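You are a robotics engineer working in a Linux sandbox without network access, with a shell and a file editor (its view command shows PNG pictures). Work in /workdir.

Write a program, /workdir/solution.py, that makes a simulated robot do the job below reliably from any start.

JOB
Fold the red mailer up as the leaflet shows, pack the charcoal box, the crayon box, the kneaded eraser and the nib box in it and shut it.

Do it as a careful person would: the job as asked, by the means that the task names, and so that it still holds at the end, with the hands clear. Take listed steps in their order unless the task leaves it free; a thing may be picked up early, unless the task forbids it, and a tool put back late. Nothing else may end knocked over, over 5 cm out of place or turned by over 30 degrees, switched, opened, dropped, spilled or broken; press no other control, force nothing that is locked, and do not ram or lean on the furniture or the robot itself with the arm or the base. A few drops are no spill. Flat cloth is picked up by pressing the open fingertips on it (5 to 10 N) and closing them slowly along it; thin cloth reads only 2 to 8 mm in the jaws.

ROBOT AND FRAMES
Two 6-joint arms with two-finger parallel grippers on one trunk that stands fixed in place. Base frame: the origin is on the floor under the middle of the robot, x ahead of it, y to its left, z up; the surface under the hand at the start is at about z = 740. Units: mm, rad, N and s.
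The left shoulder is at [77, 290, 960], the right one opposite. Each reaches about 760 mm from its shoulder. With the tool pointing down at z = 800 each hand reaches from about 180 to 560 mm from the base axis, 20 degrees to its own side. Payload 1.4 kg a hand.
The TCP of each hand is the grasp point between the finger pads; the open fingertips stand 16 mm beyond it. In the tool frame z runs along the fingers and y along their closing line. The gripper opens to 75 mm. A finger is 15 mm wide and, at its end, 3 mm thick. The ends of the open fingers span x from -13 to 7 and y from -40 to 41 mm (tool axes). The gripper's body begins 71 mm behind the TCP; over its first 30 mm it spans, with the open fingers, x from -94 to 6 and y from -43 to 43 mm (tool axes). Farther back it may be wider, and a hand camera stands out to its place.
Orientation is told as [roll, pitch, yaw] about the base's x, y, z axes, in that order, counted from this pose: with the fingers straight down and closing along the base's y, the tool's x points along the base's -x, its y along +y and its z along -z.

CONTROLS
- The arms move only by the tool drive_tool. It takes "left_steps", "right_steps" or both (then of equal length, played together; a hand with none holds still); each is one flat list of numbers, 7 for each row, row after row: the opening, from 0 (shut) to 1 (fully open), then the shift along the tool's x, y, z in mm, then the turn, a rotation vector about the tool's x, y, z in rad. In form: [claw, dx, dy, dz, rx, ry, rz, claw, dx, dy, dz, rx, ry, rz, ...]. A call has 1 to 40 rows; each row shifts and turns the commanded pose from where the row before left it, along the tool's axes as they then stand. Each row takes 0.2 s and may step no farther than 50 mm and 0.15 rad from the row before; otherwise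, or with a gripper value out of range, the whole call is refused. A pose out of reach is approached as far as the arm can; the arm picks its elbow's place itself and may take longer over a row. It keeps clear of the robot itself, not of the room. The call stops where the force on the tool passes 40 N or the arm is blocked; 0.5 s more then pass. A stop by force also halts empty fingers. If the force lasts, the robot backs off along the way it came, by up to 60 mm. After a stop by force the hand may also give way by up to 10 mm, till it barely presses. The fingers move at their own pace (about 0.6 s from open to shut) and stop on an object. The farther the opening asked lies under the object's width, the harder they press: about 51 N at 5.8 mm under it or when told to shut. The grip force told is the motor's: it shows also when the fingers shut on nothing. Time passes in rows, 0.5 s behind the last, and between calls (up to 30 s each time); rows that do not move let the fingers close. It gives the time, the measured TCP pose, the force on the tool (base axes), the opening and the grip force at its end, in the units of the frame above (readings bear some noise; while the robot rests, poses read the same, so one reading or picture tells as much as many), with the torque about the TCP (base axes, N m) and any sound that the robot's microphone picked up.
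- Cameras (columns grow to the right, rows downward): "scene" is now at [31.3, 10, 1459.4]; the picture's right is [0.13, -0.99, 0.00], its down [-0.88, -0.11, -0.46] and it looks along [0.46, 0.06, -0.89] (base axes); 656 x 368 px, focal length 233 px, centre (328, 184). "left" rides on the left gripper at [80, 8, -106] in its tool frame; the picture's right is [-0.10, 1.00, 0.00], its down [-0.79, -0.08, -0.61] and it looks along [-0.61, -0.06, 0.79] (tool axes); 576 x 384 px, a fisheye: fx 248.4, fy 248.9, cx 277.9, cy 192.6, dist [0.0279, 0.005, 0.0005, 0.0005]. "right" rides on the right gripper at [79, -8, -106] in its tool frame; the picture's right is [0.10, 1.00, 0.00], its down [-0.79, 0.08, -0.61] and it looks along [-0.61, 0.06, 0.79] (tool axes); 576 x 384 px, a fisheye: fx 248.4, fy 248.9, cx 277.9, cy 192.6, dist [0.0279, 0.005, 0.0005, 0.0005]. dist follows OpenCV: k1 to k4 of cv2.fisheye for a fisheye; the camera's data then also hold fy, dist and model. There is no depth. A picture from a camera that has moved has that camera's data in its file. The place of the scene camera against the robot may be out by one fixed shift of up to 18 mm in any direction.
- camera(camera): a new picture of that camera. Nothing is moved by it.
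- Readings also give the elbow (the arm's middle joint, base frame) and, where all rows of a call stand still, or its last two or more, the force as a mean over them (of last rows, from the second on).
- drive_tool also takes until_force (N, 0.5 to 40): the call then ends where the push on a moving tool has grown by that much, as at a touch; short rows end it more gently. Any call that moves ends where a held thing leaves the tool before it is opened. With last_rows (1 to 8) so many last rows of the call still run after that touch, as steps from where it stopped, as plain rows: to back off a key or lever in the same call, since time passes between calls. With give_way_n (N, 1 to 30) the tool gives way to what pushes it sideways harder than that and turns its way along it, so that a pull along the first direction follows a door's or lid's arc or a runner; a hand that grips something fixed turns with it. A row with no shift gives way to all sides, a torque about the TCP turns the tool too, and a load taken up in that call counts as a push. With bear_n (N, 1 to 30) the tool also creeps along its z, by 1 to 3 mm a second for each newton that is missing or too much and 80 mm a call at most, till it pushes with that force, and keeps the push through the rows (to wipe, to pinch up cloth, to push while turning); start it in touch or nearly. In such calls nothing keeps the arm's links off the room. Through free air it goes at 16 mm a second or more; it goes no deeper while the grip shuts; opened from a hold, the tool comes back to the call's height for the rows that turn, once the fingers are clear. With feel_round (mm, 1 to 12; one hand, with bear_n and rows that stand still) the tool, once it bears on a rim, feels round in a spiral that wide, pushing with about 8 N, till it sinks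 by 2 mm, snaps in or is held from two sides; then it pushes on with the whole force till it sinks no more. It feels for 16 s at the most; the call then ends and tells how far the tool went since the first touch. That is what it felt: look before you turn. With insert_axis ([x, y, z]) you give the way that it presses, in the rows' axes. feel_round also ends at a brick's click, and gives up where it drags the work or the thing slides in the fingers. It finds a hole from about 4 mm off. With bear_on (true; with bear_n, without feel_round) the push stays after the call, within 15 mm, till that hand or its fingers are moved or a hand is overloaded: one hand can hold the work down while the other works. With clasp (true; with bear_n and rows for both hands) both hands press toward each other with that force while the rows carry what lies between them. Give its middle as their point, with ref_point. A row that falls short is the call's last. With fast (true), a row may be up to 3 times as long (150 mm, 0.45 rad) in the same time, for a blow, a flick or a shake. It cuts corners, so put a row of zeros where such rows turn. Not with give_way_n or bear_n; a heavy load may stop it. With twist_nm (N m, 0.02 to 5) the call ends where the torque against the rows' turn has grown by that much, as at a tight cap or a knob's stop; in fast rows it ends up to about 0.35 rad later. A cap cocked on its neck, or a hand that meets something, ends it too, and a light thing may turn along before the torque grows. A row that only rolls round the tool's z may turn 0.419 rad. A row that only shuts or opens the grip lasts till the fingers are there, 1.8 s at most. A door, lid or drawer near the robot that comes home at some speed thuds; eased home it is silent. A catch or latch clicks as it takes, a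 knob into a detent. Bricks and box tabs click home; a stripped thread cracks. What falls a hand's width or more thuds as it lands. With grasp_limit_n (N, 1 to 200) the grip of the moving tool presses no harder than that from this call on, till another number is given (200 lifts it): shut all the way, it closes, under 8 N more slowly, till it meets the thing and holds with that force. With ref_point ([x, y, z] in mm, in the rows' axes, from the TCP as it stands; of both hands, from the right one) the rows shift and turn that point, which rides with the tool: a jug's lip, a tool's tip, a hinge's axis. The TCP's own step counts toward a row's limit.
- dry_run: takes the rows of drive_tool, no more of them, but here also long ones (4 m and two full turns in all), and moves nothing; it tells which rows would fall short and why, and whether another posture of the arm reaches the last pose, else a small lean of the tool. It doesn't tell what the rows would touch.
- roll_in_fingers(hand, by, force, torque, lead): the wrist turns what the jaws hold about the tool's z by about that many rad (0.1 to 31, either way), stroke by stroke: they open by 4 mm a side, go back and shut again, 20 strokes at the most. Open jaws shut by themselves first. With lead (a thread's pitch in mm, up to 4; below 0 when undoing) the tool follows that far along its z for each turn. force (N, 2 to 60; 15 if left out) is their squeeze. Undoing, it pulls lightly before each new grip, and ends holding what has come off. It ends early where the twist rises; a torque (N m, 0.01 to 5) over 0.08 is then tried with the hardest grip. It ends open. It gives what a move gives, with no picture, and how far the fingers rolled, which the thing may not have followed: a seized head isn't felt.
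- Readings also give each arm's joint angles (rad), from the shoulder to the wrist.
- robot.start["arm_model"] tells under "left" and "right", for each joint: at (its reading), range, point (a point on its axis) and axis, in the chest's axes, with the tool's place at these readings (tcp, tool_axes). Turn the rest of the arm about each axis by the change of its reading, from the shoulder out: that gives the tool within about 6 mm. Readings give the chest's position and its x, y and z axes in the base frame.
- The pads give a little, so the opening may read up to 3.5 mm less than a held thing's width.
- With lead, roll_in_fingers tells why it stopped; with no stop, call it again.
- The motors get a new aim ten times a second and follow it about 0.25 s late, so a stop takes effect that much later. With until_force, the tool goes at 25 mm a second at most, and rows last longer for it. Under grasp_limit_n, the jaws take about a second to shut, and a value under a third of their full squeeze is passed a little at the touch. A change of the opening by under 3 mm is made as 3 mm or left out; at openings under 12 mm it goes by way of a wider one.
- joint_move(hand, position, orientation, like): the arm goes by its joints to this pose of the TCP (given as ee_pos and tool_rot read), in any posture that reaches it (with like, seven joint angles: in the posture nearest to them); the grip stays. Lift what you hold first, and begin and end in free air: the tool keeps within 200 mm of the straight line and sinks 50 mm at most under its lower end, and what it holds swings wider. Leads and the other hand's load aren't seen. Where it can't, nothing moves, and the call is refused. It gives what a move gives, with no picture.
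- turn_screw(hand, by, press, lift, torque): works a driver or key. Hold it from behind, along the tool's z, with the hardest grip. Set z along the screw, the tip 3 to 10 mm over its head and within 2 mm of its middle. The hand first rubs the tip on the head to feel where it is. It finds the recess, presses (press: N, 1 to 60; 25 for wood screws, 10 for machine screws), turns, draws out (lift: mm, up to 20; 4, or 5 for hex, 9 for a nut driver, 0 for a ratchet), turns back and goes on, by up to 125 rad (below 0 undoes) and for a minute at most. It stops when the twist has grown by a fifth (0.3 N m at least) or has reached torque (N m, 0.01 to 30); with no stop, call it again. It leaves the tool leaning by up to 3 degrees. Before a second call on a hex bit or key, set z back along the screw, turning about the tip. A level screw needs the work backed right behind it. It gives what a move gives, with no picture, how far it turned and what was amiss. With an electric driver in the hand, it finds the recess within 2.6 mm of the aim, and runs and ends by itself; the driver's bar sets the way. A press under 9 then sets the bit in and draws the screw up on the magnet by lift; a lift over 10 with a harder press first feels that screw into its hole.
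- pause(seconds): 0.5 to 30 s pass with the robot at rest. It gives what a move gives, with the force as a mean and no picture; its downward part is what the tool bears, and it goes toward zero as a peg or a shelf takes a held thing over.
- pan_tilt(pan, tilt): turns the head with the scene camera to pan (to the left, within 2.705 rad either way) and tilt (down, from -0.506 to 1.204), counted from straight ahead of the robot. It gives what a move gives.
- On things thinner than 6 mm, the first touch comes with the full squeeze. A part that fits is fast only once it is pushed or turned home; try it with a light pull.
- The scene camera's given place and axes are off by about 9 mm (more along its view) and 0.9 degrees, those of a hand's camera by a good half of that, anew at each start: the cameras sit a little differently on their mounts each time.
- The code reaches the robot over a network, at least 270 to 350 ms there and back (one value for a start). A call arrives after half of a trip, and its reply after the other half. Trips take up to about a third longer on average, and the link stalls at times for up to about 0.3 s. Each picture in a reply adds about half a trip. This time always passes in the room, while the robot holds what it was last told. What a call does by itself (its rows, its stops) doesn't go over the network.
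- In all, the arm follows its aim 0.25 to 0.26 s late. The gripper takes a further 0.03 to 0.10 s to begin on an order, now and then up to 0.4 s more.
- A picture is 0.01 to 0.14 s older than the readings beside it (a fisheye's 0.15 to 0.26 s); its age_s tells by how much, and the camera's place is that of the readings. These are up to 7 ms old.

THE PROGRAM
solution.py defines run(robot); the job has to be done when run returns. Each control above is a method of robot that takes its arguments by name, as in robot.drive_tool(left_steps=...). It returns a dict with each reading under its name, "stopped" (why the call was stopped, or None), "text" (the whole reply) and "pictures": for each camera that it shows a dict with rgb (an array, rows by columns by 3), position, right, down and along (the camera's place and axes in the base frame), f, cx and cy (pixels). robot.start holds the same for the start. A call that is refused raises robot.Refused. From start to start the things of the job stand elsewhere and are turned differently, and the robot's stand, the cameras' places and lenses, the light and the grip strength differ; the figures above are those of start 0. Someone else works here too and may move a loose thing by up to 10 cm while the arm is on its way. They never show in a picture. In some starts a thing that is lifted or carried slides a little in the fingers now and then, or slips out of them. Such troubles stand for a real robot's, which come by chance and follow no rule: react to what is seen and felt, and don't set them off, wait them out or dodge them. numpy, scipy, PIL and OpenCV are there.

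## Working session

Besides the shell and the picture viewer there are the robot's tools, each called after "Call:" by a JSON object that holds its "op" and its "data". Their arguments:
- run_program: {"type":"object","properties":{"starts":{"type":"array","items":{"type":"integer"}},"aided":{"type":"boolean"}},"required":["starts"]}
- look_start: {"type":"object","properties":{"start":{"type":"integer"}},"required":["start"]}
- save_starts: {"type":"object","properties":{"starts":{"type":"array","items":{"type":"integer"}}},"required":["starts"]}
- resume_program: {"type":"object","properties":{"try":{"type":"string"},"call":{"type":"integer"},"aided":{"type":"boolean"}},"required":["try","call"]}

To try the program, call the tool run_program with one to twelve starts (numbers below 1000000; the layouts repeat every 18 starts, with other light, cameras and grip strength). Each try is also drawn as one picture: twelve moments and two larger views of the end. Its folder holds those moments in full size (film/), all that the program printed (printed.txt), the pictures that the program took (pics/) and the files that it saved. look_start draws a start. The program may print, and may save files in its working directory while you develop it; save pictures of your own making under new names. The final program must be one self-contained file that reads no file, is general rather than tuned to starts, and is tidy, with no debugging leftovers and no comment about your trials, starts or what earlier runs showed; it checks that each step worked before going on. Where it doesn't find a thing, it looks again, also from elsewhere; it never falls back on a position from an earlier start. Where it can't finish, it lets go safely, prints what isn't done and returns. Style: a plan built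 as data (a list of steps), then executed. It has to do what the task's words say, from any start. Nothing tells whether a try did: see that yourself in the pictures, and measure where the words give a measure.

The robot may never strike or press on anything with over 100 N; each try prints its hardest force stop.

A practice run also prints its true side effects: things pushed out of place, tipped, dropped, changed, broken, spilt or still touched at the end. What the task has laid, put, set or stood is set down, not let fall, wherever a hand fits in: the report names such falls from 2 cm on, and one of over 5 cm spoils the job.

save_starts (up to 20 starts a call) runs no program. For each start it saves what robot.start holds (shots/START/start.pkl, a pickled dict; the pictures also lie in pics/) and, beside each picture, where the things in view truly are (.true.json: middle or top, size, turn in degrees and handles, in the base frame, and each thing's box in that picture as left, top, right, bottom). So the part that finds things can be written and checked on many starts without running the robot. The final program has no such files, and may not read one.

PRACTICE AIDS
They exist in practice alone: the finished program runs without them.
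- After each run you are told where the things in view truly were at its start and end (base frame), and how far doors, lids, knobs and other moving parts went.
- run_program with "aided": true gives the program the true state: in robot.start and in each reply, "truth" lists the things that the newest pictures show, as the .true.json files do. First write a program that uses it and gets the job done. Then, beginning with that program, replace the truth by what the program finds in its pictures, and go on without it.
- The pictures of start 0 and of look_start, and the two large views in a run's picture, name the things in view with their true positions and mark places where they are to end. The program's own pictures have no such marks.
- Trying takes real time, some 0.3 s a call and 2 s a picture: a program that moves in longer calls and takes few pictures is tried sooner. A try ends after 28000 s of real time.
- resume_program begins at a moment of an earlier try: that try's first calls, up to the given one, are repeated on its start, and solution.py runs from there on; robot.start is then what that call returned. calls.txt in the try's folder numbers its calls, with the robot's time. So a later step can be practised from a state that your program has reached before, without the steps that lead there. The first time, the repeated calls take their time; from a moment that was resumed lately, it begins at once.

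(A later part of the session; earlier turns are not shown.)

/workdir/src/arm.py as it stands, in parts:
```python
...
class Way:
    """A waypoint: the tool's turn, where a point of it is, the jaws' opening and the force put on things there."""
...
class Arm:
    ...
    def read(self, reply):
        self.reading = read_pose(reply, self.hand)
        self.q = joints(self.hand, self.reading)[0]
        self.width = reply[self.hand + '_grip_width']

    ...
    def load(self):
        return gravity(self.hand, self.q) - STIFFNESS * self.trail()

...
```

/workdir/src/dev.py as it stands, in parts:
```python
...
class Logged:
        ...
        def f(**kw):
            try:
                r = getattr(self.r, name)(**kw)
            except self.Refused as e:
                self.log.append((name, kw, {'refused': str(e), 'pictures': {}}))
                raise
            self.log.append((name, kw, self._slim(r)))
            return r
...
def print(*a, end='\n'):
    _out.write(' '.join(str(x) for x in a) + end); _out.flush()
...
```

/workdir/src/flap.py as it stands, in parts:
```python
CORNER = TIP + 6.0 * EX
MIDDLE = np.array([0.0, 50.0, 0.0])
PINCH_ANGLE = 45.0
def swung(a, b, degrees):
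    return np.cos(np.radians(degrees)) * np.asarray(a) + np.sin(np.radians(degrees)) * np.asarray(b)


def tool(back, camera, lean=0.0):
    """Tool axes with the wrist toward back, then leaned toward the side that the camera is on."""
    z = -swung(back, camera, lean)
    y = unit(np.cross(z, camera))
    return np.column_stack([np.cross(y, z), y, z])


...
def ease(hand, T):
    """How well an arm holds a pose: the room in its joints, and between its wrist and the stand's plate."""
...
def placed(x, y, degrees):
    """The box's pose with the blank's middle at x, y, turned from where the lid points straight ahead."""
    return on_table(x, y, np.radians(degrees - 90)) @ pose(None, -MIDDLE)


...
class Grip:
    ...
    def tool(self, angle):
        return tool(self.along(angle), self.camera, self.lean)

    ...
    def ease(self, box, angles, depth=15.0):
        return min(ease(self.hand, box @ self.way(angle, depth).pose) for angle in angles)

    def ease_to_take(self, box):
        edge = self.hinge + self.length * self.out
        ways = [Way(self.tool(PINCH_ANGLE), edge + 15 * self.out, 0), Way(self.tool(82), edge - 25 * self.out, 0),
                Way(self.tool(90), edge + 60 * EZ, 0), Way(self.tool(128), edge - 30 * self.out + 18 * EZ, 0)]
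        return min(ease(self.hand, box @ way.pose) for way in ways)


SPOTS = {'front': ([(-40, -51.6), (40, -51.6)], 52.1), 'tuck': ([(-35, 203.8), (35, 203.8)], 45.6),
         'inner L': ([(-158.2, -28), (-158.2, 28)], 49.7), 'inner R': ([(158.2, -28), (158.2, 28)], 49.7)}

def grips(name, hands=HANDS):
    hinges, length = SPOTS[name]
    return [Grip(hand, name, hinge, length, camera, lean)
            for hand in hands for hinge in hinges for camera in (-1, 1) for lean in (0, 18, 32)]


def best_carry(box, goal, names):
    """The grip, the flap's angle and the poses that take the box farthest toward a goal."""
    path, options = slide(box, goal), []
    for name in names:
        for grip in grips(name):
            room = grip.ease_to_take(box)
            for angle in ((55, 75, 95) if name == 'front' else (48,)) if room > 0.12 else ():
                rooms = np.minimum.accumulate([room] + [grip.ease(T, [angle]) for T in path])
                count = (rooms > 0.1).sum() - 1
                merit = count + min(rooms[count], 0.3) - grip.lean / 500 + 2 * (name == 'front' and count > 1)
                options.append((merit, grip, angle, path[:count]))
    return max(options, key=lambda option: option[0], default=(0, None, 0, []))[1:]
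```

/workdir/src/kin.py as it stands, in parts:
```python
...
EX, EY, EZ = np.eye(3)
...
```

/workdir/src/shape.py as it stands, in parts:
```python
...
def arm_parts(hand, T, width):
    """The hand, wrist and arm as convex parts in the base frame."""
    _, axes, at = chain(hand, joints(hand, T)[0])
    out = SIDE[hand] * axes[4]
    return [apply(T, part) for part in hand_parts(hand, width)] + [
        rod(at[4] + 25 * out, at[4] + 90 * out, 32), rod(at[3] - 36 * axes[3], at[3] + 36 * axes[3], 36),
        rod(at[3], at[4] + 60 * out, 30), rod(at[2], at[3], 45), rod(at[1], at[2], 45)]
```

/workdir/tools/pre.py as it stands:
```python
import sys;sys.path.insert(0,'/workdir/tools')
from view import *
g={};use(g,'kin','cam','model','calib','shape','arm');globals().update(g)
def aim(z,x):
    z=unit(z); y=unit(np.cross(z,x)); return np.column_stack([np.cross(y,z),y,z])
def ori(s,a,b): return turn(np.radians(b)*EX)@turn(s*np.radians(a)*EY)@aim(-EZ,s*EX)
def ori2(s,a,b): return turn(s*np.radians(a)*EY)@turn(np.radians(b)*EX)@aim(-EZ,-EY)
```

View /workdir/start0/pics/000_scene.png

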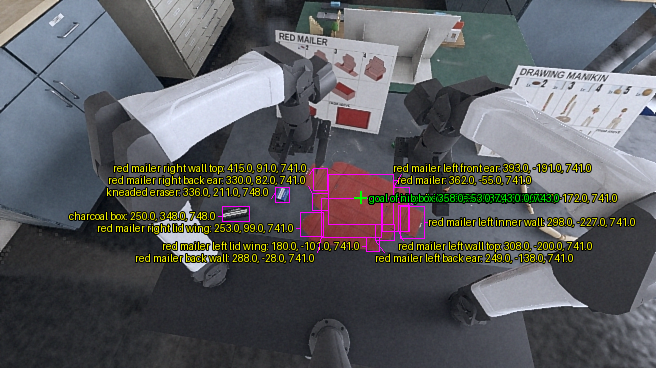

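```bash
cd /workdir && ls pics runs | head -80; python tools/top.py; cat tools/top.py; python -c "
import json
d=json.load(open('shots/1/pics/'+sorted(f for f in __import__('os').listdir('shots/1/pics') if 'scene.true' in f)[0]))
for t in (d if isinstance(d,list) else d['things']): print(t)
" | cut -c1-420
```

```text
pics:
m0.png
m1.png
t.png

runs:
002_start1
003_start1
004_start1
005_start1
006_start1
007_start1
008_start1
009_start1
010_start1
011_start1
012_start1
013_start1
014_start1
015_start1
016_start1
016_start2
016_start9
017_start1
018_start1
019_start1
020_start1
021_start1
022_start1
023_start1
024_start1
import sys;sys.path.insert(0,'/workdir/tools')
from common import *
use(globals(),'kin','cam','model','calib')
ims=[]
for s in range(18):
    st=pickle.load(open(f'shots/{s}/start.pkl','rb'));p=st['pictures']['scene']
    xs=np.arange(950,50,-3.);ys=np.arange(600,-600,-3.)
    P=np.stack(np.broadcast_arrays(xs[:,None],ys[None],740.),-1)
    im=sample(p['rgb'],project(p,apply(inv(camera_pose(p)),P)))[:,:,::-1].copy()
    for X in range(100,901,100):
        r=int((950-X)/3);cv2.line(im,(0,r),(12,r),(0,255,255));cv2.line(im,(195,r),(205,r),(0,255,255));cv2.putText(im,str(X),(14,r+4),0,.35,(0,255,255))
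    cv2.putText(im,str(s),(350,25),0,.8,(0,255,255),2);ims.append(im)
mont(ims,5)
{'name': 'red mailer', 'centre': [377.0, 3.0, 741.0], 'size': [196.0, 103.0, 3.0], 'yaw': -87.0, 'tilt': 0, 'foot_top_z': [740.0, 743.0], 'box': [302, 184, 373, 218]}
{'name': 'charcoal box', 'centre': [542.0, 316.0, 748.0], 'size': [82.0, 32.0, 16.0], 'yaw': -117.0, 'tilt': 0, 'foot_top_z': [740.0, 756.0]}
{'name': 'red mailer inside', 'top': [381.0, 3.0, 743.0], 'size': [152.0, 76.0], 'yaw': -87.0}
{'name': 'crayon box', 'centre': [357.0, -305.0, 748.0], 'size': [70.0, 30.0, 16.0], 'yaw': -44.0, 'tilt': 0, 'foot_top_z': [740.0, 756.0], 'box': [436, 200, 461, 221]}
{'name': 'kneaded eraser', 'centre': [378.0, 283.0, 748.0], 'size': [42.0, 32.0, 16.0], 'yaw': 107.0, 'tilt': 0, 'foot_top_z': [740.0, 756.0], 'box': [232, 189, 248, 205]}
{'name': 'nib box', 'centre': [585.0, -254.0, 748.0], 'size': [52.0, 26.0, 16.0], 'yaw': 97.0, 'tilt': 0, 'foot_top_z': [740.0, 756.0]}
{'name': 'red mailer right front ear', 'centre': [306.0, -118.0, 741.0], 'handles': [[311.0, -135.0, 741.0]], 'moves': 'turns', 'axis': [-1.0, -0.05, 0.0], 'pivot': [303.0, -95.0, 741.0], 'now': -0.0, 'shut_open': [90.0, 0.0], 'box': [372, 217, 391, 235]}
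{'name': 'red mailer left front ear', 'centre': [295.0, 117.0, 741.0], 'handles': [[298.0, 134.0, 741.0]], 'moves': 'turns', 'axis': [1.0, 0.05, 0.0], 'pivot': [294.0, 94.0, 741.0], 'now': -0.0, 'shut_open': [90.0, 0.0], 'box': [285, 219, 303, 236]}
{'name': 'red mailer left wall top', 'centre': [370.0, 158.0, 741.0], 'moves': 'turns', 'axis': [1.0, 0.05, 0.0], 'pivot': [370.0, 154.0, 741.0], 'now': -0.0, 'shut_open': [90.0, 0.0], 'box': [281, 186, 285, 218]}
{'name': 'red mailer left inner wall', 'centre': [368.0, 187.0, 741.0], 'handles': [[367.0, 205.0, 741.0]], 'moves': 'turns', 'axis': [1.0, 0.05, 0.0], 'pivot': [369.0, 161.0, 741.0], 'now': 0.0, 'shut_open': [90.0, 0.0], 'box': [262, 186, 283, 218]}
{'name': 'red mailer left outer wall', 'centre': [371.0, 128.0, 741.0], 'moves': 'turns', 'axis': [1.0, 0.05, 0.0], 'pivot': [372.0, 101.0, 741.0], 'now': -0.0, 'shut_open': [90.0, 0.0], 'box': [283, 185, 303, 219]}
{'name': 'red mailer right outer wall', 'centre': [383.0, -122.0, 741.0], 'moves': 'turns', 'axis': [-1.0, -0.05, 0.0], 'pivot': [382.0, -95.0, 741.0], 'now': -0.0, 'shut_open': [90.0, 0.0], 'box': [370, 183, 393, 217]}
{'name': 'red mailer right wall top', 'centre': [384.0, -152.0, 741.0], 'moves': 'turns', 'axis': [-1.0, -0.05, 0.0], 'pivot': [384.0, -148.0, 741.0], 'now': -0.0, 'shut_open': [90.0, 0.0], 'box': [388, 184, 395, 215]}
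{'name': 'red mailer right inner wall', 'centre': [386.0, -180.0, 741.0], 'handles': [[386.0, -199.0, 741.0]], 'moves': 'turns', 'axis': [-1.0, -0.05, 0.0], 'pivot': [384.0, -155.0, 741.0], 'now': 0.0, 'shut_open': [90.0, 0.0], 'box': [390, 184, 413, 215]}
{'name': 'red mailer front wall', 'centre': [299.0, -1.0, 741.0], 'moves': 'turns', 'axis': [-0.05, 1.0, 0.0], 'pivot': [325.0, 1.0, 741.0], 'now': 0.0, 'shut_open': [90.0, 0.0], 'box': [302, 217, 374, 237]}
{'name': 'red mailer left back ear', 'centre': [448.0, 124.0, 741.0], 'handles': [[443.0, 141.0, 741.0]], 'moves': 'turns', 'axis': [1.0, 0.05, 0.0], 'pivot': [451.0, 102.0, 741.0], 'now': 0.0, 'shut_open': [90.0, 0.0], 'box': [288, 171, 305, 185]}
```

View /workdir/pics/t.png

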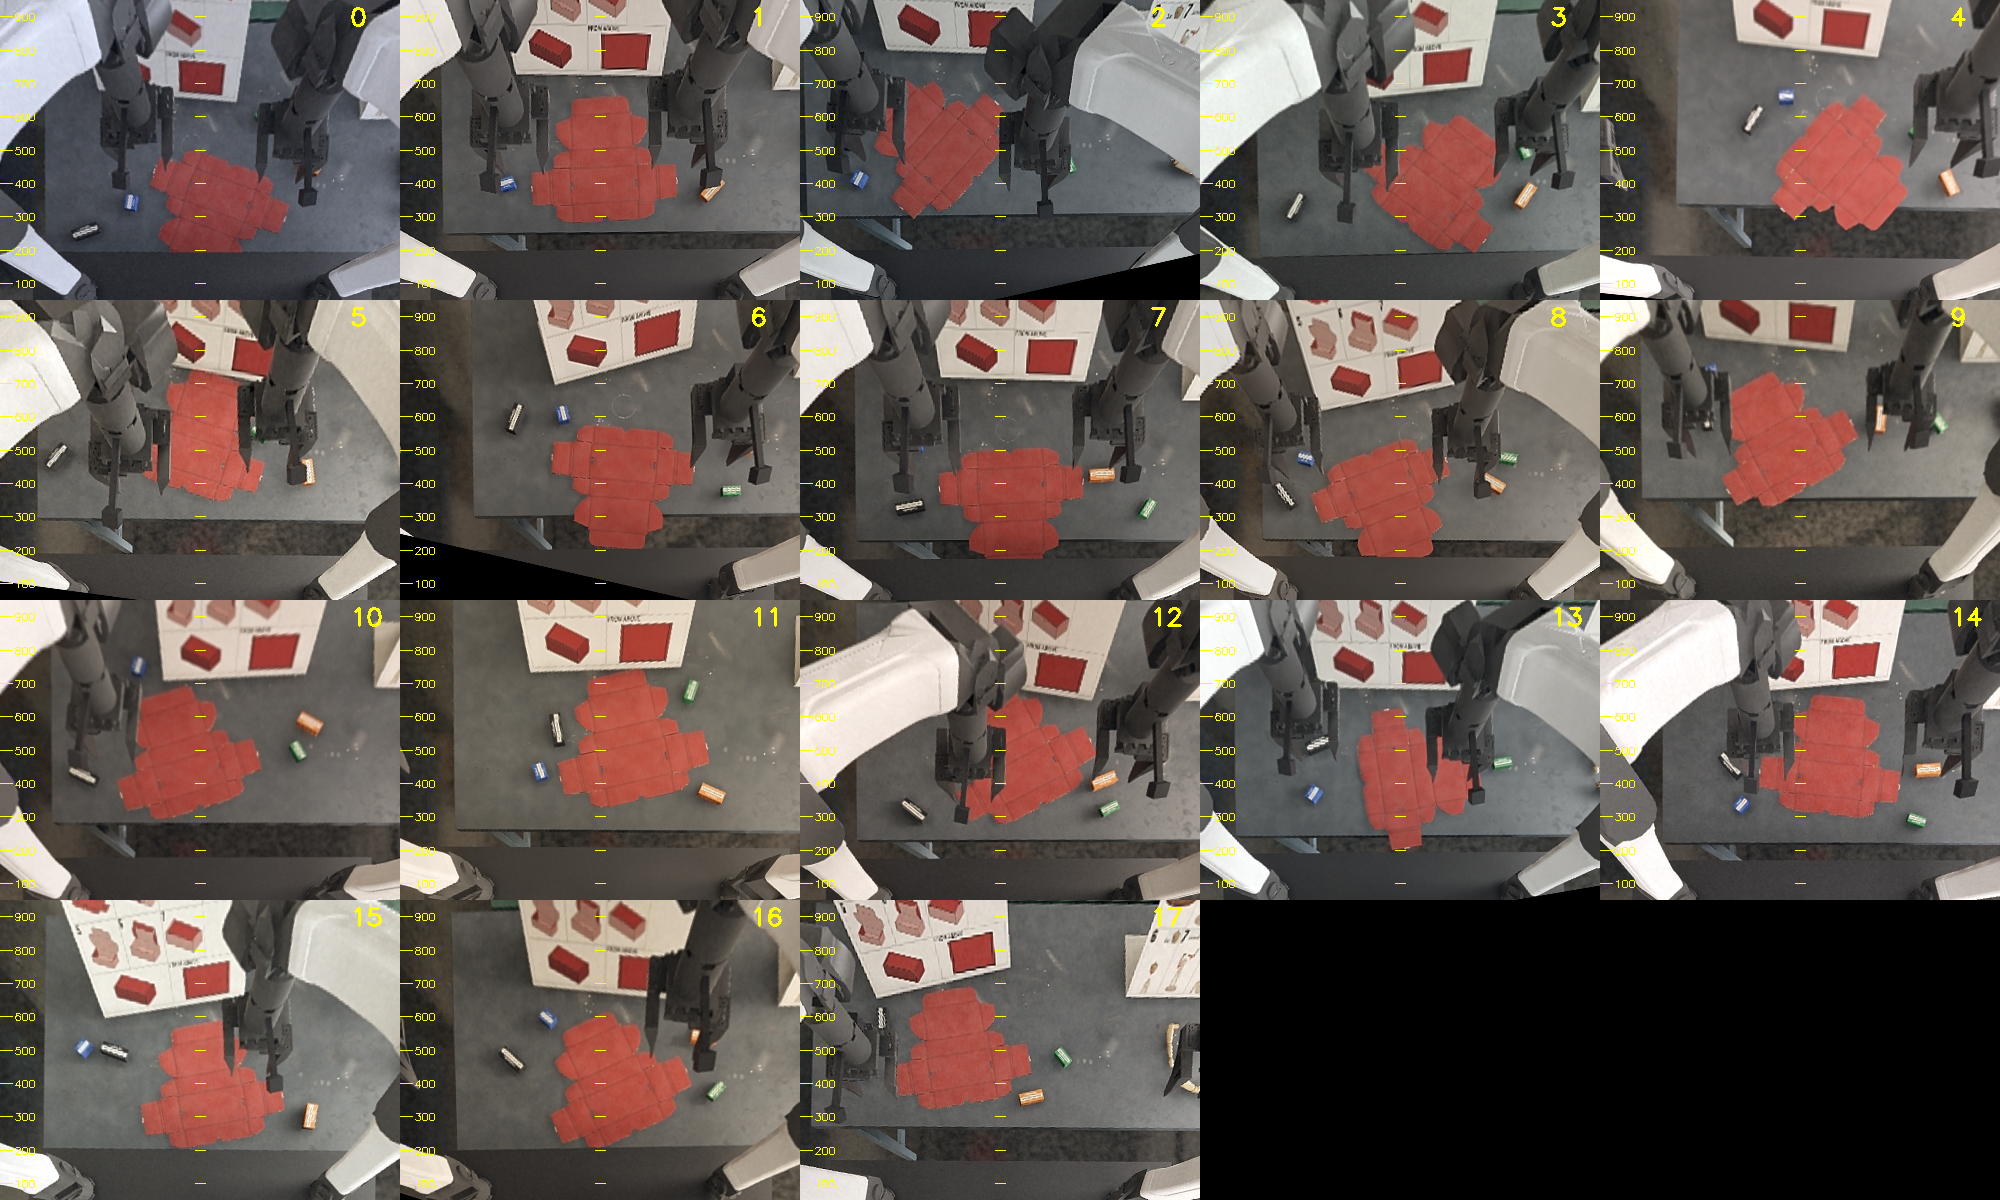

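```bash
cd /workdir && python -c "
import cv2,glob
im=cv2.imread('shots/15/pics/'+sorted(f for f in __import__('os').listdir('shots/15/pics') if f.endswith('scene.png'))[0])
cv2.imwrite('pics/m0.png',cv2.resize(im[0:200,200:480],None,fx=4,fy=4,interpolation=cv2.INTER_CUBIC))
"; ls runs/002_start1/pics | head -30
```

```text
000_left.json
000_left.png
000_right.json
000_right.png
000_scene.json
000_scene.png
002_left.json
002_left.png
003_scene.json
003_scene.png
005_left.json
005_left.png
010_left.json
010_left.png
012_left.json
012_left.png
013_scene.json
013_scene.png
```

```bash
cd /workdir && ls runs/024_start1; grep -ri "kit box" runs/*/*.txt | cut -c1-300 | head; cat runs/024_start1/out.txt | cut -c1-220; tail -3 runs/024_start1/calls.txt
```

```text
calls.txt
film
film.png
log.pkl
out.txt
pics
printed.txt
solution.py
rear [215.   -8.2   1.2 145.7  -8.1  10.7] 0.5  3 land r [215.   -8.2   1.2] goal [214.9  -6.   -3. ] F [-0.2 -0.  -4.3] w 69.9  | box [ 0.  0. -0.] 0 {}
rear [204.2  -8.6   1.  134.9  -8.4  10.7] 0.6  5 slid r [204.2  -8.6   1. ] goal [203.9  -6.   -2. ] F [-2.1  0.1 -2.5] w 69.9  | box [-7.  1. -1.] 0 {}
rear [203.2  -7.5   1.5 133.3  -7.8   4. ] 0.0  7 press r [133.3  -7.8   4. ] goal [134.3  -8.6   4.6] F [ -0.6   0.1 -17.3] w 69.9  | box [-9.  1. -1.] 0 {}
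rear [202.7  -7.6   1.3 133.6  -7.9   3.9] 11.9  9 shut r [133.2  -7.9   4. ] goal [134.3  -8.6   4.6] F [ -0.6   0.1 -17.4] w 69.2  | box [-9.  1. -1.] 0 {}
rear [175.4  -8.7  37.6 138.6  -7.9   5. ] 0.1 11 42 r [130.8  -7.8  -1.9] goal [134.3  -8.6   4.6] F [  0.4   0.1 -18.3] w 49.2  | box [-11.   2.  -1.] 0 {'inner R': 5.8}
rear [206.8  -8.2  65.3 131.7  -8.1  65.3] 0.1 14 off r [134.3  -8.1  65.3] goal [134.3  -8.6  64.6] F [-0.  0. -0.] w 75.1  | box [-11.   2.  -1.] 0 {}
 17 hold l [-58.3   0.4   3.9] goal [-60.   0.   2.] F [ -0.3  -0.  -18.4] w 0.0
 19 under r [211.3 -10.4   3.4] goal [200.2  -8.    5. ] F [-3.8 -0.2 -3. ] w 0.0  | box [ 2.  1. -0.] 0 {}
 21 (12, 20, 35, 0, 28) r [200.3 -11.   32.5] goal [187.   -8.   32.4] F [-5.7  0.3 -1.8] w 0.0  | box [ 2.  1. -0.] 0 {'inner R': 25.2, 'top R': 13.8}
 23 (35, 30, 34, 0, 20) r [161.6  -9.3  67.9] goal [161.8  -8.   67.4] F [-1.8  0.1 -0.7] w 0.0  | box [ 2.  1. -0.] 0 {'inner R': 52.1, 'top R': 11.9, 'outer R': 19.3}
 25 (60, 45, 33, 0, 5) r [115.1  -9.6  86.7] goal [118.5  -8.   86.6] F [-1.2  0.   0.5] w 0.0  | box [ 2.  1. -0.] 0 {'inner R': 60.0, 'outer R': 48.8}
 27 (80, 58, 32, 10, 0) r [69.9 -9.2 84.4] goal [82.3 -8.  82.8] F [-0.6  0.4 -0.8] w 10.0  | box [ 2.  1. -0.] 0 {'top R': 10.4, 'outer R': 80.4}
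 29 (88, 72, 31, 35, 0) r [53.7 -8.1 75. ] goal [67.5 -8.  72.3] F [-0.5  0.3 -2.4] w 35.1  | box [ 2.  1. -0.] 0 {'inner R': 63.9, 'outer R': 91.0}
 31 (90, 90, 30, 44, 0) r [49.  -7.8 64.4] goal [63.3 -8.  60.9] F [-0.1  0.3 -3.8] w 44.0  | box [ 2.  1. -0.] 0 {'inner R': 73.8, 'outer R': 93.9}
 33 (90, 110, 31, 42, 0) r [39.2 -8.6 62.8] goal [62.8 -8.  49.3] F [ -0.4   2.1 -10.1] w 40.7  | box [ 2.  1. -0.] 0 {'inner R': 63.9, 'top R': 8.1, 'outer R': 106.2}
 35 (90, 130, 33, 36, 0) r [ 47.3 -12.9  33. ] goal [65.6 -8.  37.4] F [ 2.4 -1.  -1.5] w 35.9  | box [ 2.  1. -0.] 0 {'inner R': 95.2, 'top R': 13.2, 'outer R': 122.9}
 37 (90, 150, 33, 26, 0, 0.5) r [ 54.4 -12.6  32.6] goal [73.6 -8.  28.5] F [ 1.9  2.  -6.8] w 27.0  | box [ 2.  1. -0.] 0 {'inner R': 113.9, 'top R': 7.5}
 39 14 r [ 74.9 -12.1  35. ] goal [94.7 -8.  20. ] F [  1.1   5.4 -11.3] w 18.5  | box [ 2.  1. -0.] 0 {'inner R': 140.9, 'top R': -5.5, 'outer R': 117.3}
 41 shut r [ 75.  -12.1  35.1] goal [94.7 -8.  20. ] F [  1.1   5.5 -11.3] w 18.1  | box [ 2.  1. -0.] 0 {}
 43 press r [74.6 -9.8 37. ] goal [94.7 -8.  20. ] F [  0.4   5.2 -21.6] w 17.8  | box [ 2.  1. -0.] 0 {'inner R': 143.2}
 45 open r [87.1 -5.5 29.2] goal [94.7 -8.  20. ] F [ 0.6  2.  -4.6] w 40.3  | box [ 2.  1. -0.] 0 {'inner R': 131.2, 'top R': 5.7, 'outer R': 92.3}
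 47 up r [ 93.2  -8.  100.1] goal [ 94.7  -8.  100. ] F [ 0.5 -0.3  1.2] w 40.3  | box [ 2.  1. -0.] 0 {'inner R': 84.3, 'top R': 1.6, 'outer R': 67.7}
  | box [ 2.  1. -0.] 0 {}
rear [-149.6   62.2    0.4  -93.1   62.4    8.1] 0.0 52 land l [-149.6   62.2    0.4] goal [-148.5   66.    -3. ] F [ 0.5  1.6 -5.1] w 57.0  | box [ 0.  0. -0.] 0 {}
rear [-138.8   63.9    0.8  -81.9   64.1    8. ] 1.2 54 slid l [-138.6   63.9    0.8] goal [-137.5   66.    -2. ] F [ 2.8  1.5 -4.8] w 57.4  | box [ 4. -0. -0.] 0 {}
rear [-137.8   66.4    1.6  -80.8   66.5    3.7] 0.3 56 press l [-80.8  66.5   3.7] goal [-81.7  63.9   3.8] F [  0.6  -0.3 -17.2] w 57.0  | box [ 4. -0. -0.] 0 {}
rear [-137.3   66.3    1.8  -82.5   66.5    3.7] 8.8 58 shut l [-81.4  66.5   3.7] goal [-81.7  63.9   3.8] F [  0.7  -0.2 -17.2] w 54.8  | box [ 4. -0. -0.] 0 {}
rear [-124.6   63.4   31.5  -90.7   63.3    4.5] 5.8 60 38 l [-85.4  63.3   0.2] goal [-81.7  63.9   3.8] F [  0.4  -0.7 -18.6] w 43.3  | box [ 6. -1. -0.] 0 {'back ear L': 40.1}
rear [-142.8   64.2   63.6  -77.7   64.    63.7] 0.0 63 off l [-81.8  64.   63.7] goal [-81.7  63.9  63.8] F [ 0.2  0.3 -0.7] w 65.1  | box [ 9. -1. -0.] 0 {'back ear L': 12.4}
 66 under l [-128.3   66.3    4.6] goal [-127.9   66.     4.5] F [ 0.9  0.7 -0.9] w 22.2  | box [ 4. -0. -0.] 0 {'back ear L': 15.8}
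 68 shut l [-120.4   73.6   24.9] goal [-130.9   66.     7.5] F [-1.6  0.1 -2.6] w 1.9  | box [ 0.  1. -3.] 0 {'back ear L': 38.9}
[ 2.3  2.2 -1.4] [-576.  625.  318.] 70 90 l [-91.3  68.5  39.1] goal [-94.8  66.   35.8] F [-0.5 -0.1 -0.4] w 1.9  | box [ 4.  0. -1.] 1 {'back ear L': 89.0}
[ 0.3  1.3 -1.3] [ -37. -197. -165.] 72 open l [-118.8   64.1   25.6] goal [-117.8   66.    27. ] F [ 0.3  0.2 -0.1] w 20.0  | box [ 1. -1. -1.] 0 {'back ear L': 45.3}
[-0.5  2.5 -1. ] [-360. -197. -511.] 74 shut l [-117.    66.    22.7] goal [-116.9   66.    22.8] F [-0.5 -0.7  0.5] w 2.2  | box [-0.  1. -0.] 0 {}
[ 3.6  1.7 -2.9] [-361. 1011. 1165.] 76 142 l [-70.2  65.8  21.1] goal [-70.6  66.   20.4] F [-0.4 -0.3 -1.7] w 2.2  | box [-1. -1. -0.] 0 {'back ear L': 142.3}
[ 0.4  0.7 -0.2] [-317.   -3.   47.] 78 roll l [-58.9  60.6  12.7] goal [-67.2  66.   19.1] F [ 0.4  0.  -1.6] w 44.8  | box [15.  1. -0.] 0 {'back ear L': 157.4}
[ 0.5  0.6 -6.4] [ 400.  239. -106.] 80 165 l [-56.2  61.7   9.8] goal [-63.6  66.   11.4] F [ 0.4  1.2 -4.3] w 44.8  | box [16.  3. -0.] 0 {'back ear L': 164.1}
[  1.    1.8 -20.5] [754. 827. -67.] 82 178 l [-54.5  61.9   9.1] goal [-62.2  66.    4.1] F [ -0.1   3.3 -18. ] w 44.0  | box [16.  3. -0.] 0 {}
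[-1.2 -1.6 -0. ] [ 513. -320. -119.] 84 free l [-102.3   65.4   33.2] goal [-102.    66.    33.4] F [ 0.1  0.4 -0.3] w 44.8  | box [18.  3. -1.] 0 {'back ear L': 96.7}
[-0.9 -1.  -2.6] [ 609. -644.   71.] 87 60 l [-109.7   68.4   30.6] goal [-110.2   66.    28.1] F [-0.2 -0.4  0.7] w 1.9  | box [ 2.  6. -0.] 0 {'back ear L': 60.1}
[ 1.3  1.8 -2. ] [-217.  217.  105.] 89 open l [-98.8  66.9  35. ] goal [-100.1   66.    31.7] F [ 0.4  1.3 -2.2] w 40.0  | box [ 3.  6. -0.] 0 {'back ear L': 77.8}
[0.2 0.7 0. ] [-249.  175. -150.] 92 38 l [-119.4   67.4   22.3] goal [-119.    66.    20.4] F [ 0.3 -0.1 -0.8] w 1.9  | box [ 3.  6. -0.] 0 {'back ear L': 37.7}
[-0.1 -0.3  0.9] [-28. 130.   7.] 94 open l [-110.6   65.6   27.1] goal [-111.1   66.    27.5] F [-0.1  0.1 -0. ] w 40.0  | box [ 4.  7. -0.] 0 {'back ear L': 67.0}
96 170.4 s drive_tool
97 172.3 s drive_tool
98 173.9 s drive_tool
```

```bash
cd /workdir && cat runs/016_start*/out.txt 2>/dev/null | cut -c1-200 | head -40; cat > /tmp/r.py <<'E'
import sys;sys.path.insert(0,'/workdir/tools')
from pre import *
use(g,'flap');globals().update(g)
for t in (30,45,60,75,90,105):
  print('turn',t)
  for X in (360,400,440,480,520):
    txt=''
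    for Y in (-100,-50,0,50,100):
        B=placed(X,Y,t);o=[]
        for q in grips('front'):
            e=q.ease_to_take(B)
            if e>.12:
                top=max([0]+[a for a in (100,110,120,130,140,148) if q.ease(B,(90,a),22)>.12])
                o.append((top,e,q.hand[0],q.lean,q.hinge[0],q.camera[0]))
        txt+=' | %3d %.2f %s l%2d %+d %+d'%max(o) if o else ' |'+' '*22
    print(X,txt)
E
python /tmp/r.py
```

```text
turn 30
360  |                       |                       |                       |                       |                      
400  |                       |                       |                       |                       |                      
440  |                       |                       |                       |                       |                      
480  |                       |                       |                       |                       | 120 0.21 l l18 +40 -1
520  |                       |                       | 110 0.15 l l18 -40 -1 | 120 0.24 l l32 +40 -1 | 120 0.31 l l32 +40 -1
turn 45
360  |                       |                       |                       |                       |                      
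400  |                       |                       |                       |                       | 148 0.13 l l18 +40 -1
440  |                       |                       | 148 0.16 l l32 +40 -1 | 148 0.21 l l32 +40 -1 | 148 0.32 l l18 +40 -1
480  |                       |                       |                       | 148 0.36 l l32 +40 -1 | 148 0.48 l l32 +40 -1
520  |                       | 148 0.17 l l32 -40 -1 | 148 0.38 l l32 -40 -1 | 148 0.35 l l32 -40 -1 | 148 0.31 l l32 -40 -1
turn 60
360  | 120 0.13 r l 0 +40 -1 | 120 0.13 r l 0 +40 -1 |                       |                       |                      
400  | 130 0.32 r l18 +40 -1 | 120 0.25 r l18 +40 -1 |                       |                       | 148 0.27 l l32 +40 -1
440  | 130 0.22 r l32 +40 -1 | 120 0.18 r l32 +40 -1 | 110 0.17 r l32 +40 -1 | 148 0.21 l l32 -40 -1 | 148 0.23 l l32 +40 -1
480  | 120 0.35 r l32 +40 -1 | 120 0.19 r l32 +40 -1 |                       | 148 0.21 l l32 -40 -1 | 148 0.46 l l32 -40 -1
520  | 120 0.28 r l32 -40 -1 | 110 0.16 r l32 -40 -1 |                       | 148 0.16 l l32 -40 -1 | 148 0.40 l l32 -40 -1
turn 75
360  | 148 0.27 r l32 +40 -1 | 140 0.16 r l32 +40 -1 | 120 0.33 r l18 +40 -1 |                       |                      
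400  | 148 0.44 r l32 +40 -1 | 140 0.37 r l32 +40 -1 | 130 0.36 r l32 +40 -1 | 120 0.20 r l32 +40 -1 |                      
440  | 148 0.24 r l32 -40 -1 | 140 0.15 r l32 -40 -1 | 130 0.12 r l32 -40 -1 | 120 0.14 r l32 -40 -1 |                      
480  | 140 0.42 r l32 -40 -1 | 130 0.37 r l32 -40 -1 | 120 0.31 r l32 -40 -1 |                       |                      
520  | 140 0.55 r l32 -40 -1 | 130 0.37 r l32 -40 -1 | 120 0.18 r l32 -40 -1 |                       |                      
turn 90
360  | 148 0.71 r l18 +40 -1 | 148 0.56 r l32 +40 -1 | 140 0.52 r l32 +40 -1 | 130 0.42 r l32 +40 -1 | 120 0.19 r l32 +40 -1
400  | 148 0.72 r l32 +40 -1 | 148 0.70 r l32 +40 -1 | 140 0.52 r l32 +40 -1 | 130 0.37 r l32 -40 -1 | 120 0.28 r l32 -40 -1
440  | 148 0.73 r l32 +40 -1 | 148 0.56 r l32 -40 -1 | 140 0.52 r l32 -40 -1 | 130 0.42 r l32 -40 -1 | 120 0.19 r l32 -40 -1
480  | 148 0.72 r l32 -40 -1 | 148 0.70 r l32 -40 -1 | 140 0.52 r l32 -40 -1 | 120 0.31 r l32 -40 -1 |                      
520  | 148 0.73 r l32 -40 -1 | 140 0.57 r l32 -40 -1 | 130 0.39 r l32 -40 -1 | 120 0.19 r l32 -40 -1 |                      
turn 105
360  | 148 0.63 r l32 +40 -1 | 148 0.68 r l32 +40 -1 | 148 0.73 r l32 +40 -1 | 148 0.36 r l32 -40 -1 | 140 0.36 r l32 -40 -1
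400  | 148 0.70 r l18 -40 -1 | 148 0.70 r l18 -40 -1 | 148 0.68 r l32 -40 -1 | 148 0.70 r l32 -40 -1 | 130 0.49 r l32 -40 -1
440  | 148 0.62 r l32 -40 -1 | 148 0.66 r l32 -40 -1 | 148 0.72 r l32 -40 -1 | 148 0.61 r l32 -40 -1 | 130 0.40 r l32 -40 -1
480  | 148 0.63 r l32 -40 -1 | 148 0.67 r l32 -40 -1 | 148 0.69 r l32 -40 -1 | 140 0.50 r l32 -40 -1 | 120 0.29 r l32 -40 -1
520  | 148 0.47 r l32 -40 -1 | 148 0.56 r l32 -40 -1 | 148 0.55 r l32 -40 -1 | 130 0.37 r l32 -40 -1 | 110 0.17 r l32 -40 -1
```

```bash
cd /workdir && python - <<'E'
import re
s=open('src/flap.py').read()
s=s[:s.index("def best_carry")].rstrip()+"\n"
s=s.replace("MIDDLE = np.array([0.0, 50.0, 0.0])","MIDDLE = np.array([0.0, 35.0, 0.0])")
s=s.replace("""SPOTS = {'front': ([(-40, -51.6), (40, -51.6)], 52.1), 'tuck': ([(-35, 203.8), (35, 203.8)], 45.6),
         'inner L': ([(-158.2, -28), (-158.2, 28)], 49.7), 'inner R': ([(158.2, -28), (158.2, 28)], 49.7)}""",
"""SPOTS = {'front': ([(-40, -51.6), (40, -51.6)], 52.1), 'tuck': ([(-35, 203.8), (0, 203.8), (35, 203.8)], 45.6)}""")
open('src/flap.py','w').write(s)
E
cat > /tmp/r.py <<'E'
import sys;sys.path.insert(0,'/workdir/tools')
from pre import *
use(g,'flap');globals().update(g)
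# diagonal station: s=+1 (lid to the left), holder right on R chain, poker left
def far(h,T,w): 
    P=np.vstack(arm_parts(h,T,w)[:-1]);return (P[:,0]-0.15*(P[:,2]-740)).max()
for t in (45,55,65):
  for X in (310,350,400,450):
   for Y in (-100,-40):
    B=placed(X,Y,t)
    hold=max((min(ease('right',B@Way(R,(125,-20,2),0).pose),.4)-.001*far('right',B@Way(R,(125,-20,2),0).pose,0)+.001*X,a,b,far('right',B@Way(R,(125,-20,2),0).pose,0)-X,ease('right',B@Way(R,(125,-20,2),0).pose)) for a in (40,) for b in (0,15,30) for R in [ori2(1,a,b)])
    o=[]
    for q in grips('tuck',['left']):
        if q.hinge[0]<30: continue
        Ts=[B@Way(q.tool(an),np.array([35,51.6,1.5])+r*swung(EY,EZ,th),0).pose for th,r,an in ((0,215,45),(10,170,45),(45,165,40),(90,150,45),(120,120,55),(146,90,70))]
        o.append((min(.4,q.ease_to_take(B),*[ease('left',T) for T in Ts])+q.lean/1e3,q.lean,q.camera[0],max(far('left',T,0) for T in Ts)-X))
    fr=[round(q.ease(B,[85],22),2) for q in grips('front',['right']) if q.camera[0]<0 and q.lean>0]
    print(t,X,Y,'hold',np.round(hold[1:],2),'poke',np.round(max(o),2),fr)
E
python /tmp/r.py | sed 's/np.float64//g'
```

```text
45 310 -100 hold [ 40.    30.   167.46   0.71] poke [  0.25  32.    -1.   311.39] [(-0.27), (-0.23), (0.09), (-0.04)]
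45 310 -40 hold [ 40.    30.   167.19   0.69] poke [  0.26  32.    -1.   312.3 ] [(-0.27), (-0.23), (0.09), (-0.04)]
45 350 -100 hold [ 40.    30.   167.13   0.64] poke [  0.05  32.    -1.   311.73] [(-0.08), (-0.2), (0.49), (0.35)]
45 350 -40 hold [ 40.    30.   167.07   0.69] poke [  0.06  32.    -1.   312.29] [(-0.08), (-0.2), (0.49), (0.35)]
45 400 -100 hold [ 40.    30.   166.78   0.39] poke [ -0.2   32.    -1.   287.46] [(0.42), (0.29), (0.81), (0.72)]
45 400 -40 hold [ 40.    30.   166.94   0.46] poke [ -0.2   32.    -1.   287.46] [(0.42), (0.29), (0.76), (0.63)]
45 450 -100 hold [ 40.    30.   166.46   0.15] poke [ -0.45  32.    -1.   287.46] [(0.76), (0.63), (0.92), (0.9)]
45 450 -40 hold [ 40.    30.   166.84   0.21] poke [ -0.45  32.    -1.   287.46] [(0.61), (0.47), (0.8), (0.73)]
55 310 -100 hold [ 40.    30.   209.52   0.59] poke [  0.27  32.    -1.   258.58] [(-0.27), (-0.23), (0.13), (-0.03)]
55 310 -40 hold [ 40.    30.   207.42   0.65] poke [  0.27  32.    -1.   262.31] [(-0.27), (-0.23), (0.13), (-0.03)]
55 350 -100 hold [ 40.    30.   209.38   0.4 ] poke [  0.39  32.    -1.   259.26] [(-0.12), (-0.23), (0.53), (0.37)]
55 350 -40 hold [ 40.    30.   207.37   0.45] poke [  0.38  32.    -1.   262.39] [(-0.12), (-0.23), (0.53), (0.37)]
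55 400 -100 hold [ 40.    30.   209.24   0.15] poke [  0.13  32.    -1.   259.91] [(0.38), (0.22), (0.86), (0.7)]
55 400 -40 hold [ 40.    30.   207.31   0.19] poke [  0.12  32.    -1.   262.45] [(0.38), (0.22), (0.97), (0.86)]
55 450 -100 hold [ 40.    30.   197.49  -0.1 ] poke [ -0.12  32.    -1.   250.72] [(0.88), (0.72), (0.86), (0.9)]
55 450 -40 hold [ 40.    30.   203.75  -0.06] poke [ -0.13  32.    -1.   250.72] [(0.84), (0.72), (0.76), (0.9)]
65 310 -100 hold [ 40.    30.   247.13   0.38] poke [  0.36  18.    -1.   247.84] [(-0.27), (-0.23), (0.21), (0.03)]
65 310 -40 hold [ 40.    30.   246.53   0.4 ] poke [  0.42  18.    -1.   247.86] [(-0.27), (-0.23), (0.21), (0.03)]
65 350 -100 hold [ 40.    30.   247.14   0.18] poke [  0.43  32.    -1.   206.14] [(-0.11), (-0.23), (0.61), (0.43)]
65 350 -40 hold [ 40.    30.   246.67   0.2 ] poke [  0.43  32.    -1.   206.14] [(-0.11), (-0.23), (0.61), (0.43)]
65 400 -100 hold [ 40.    30.   240.88  -0.19] poke [  0.37  32.    -1.   206.14] [(0.39), (0.2), (0.92), (0.71)]
65 400 -40 hold [ 40.    30.   244.61  -0.09] poke [  0.43  32.    -1.   206.14] [(0.39), (0.2), (0.91), (0.85)]
65 450 -100 hold [ 40.    30.   199.11  -0.32] poke [  0.2   32.    -1.   206.14] [(0.88), (0.7), (0.79), (0.92)]
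65 450 -40 hold [ 40.    30.   199.11  -0.3 ] poke [  0.21  32.    -1.   206.14] [(0.89), (0.7), (0.69), (0.9)]
```

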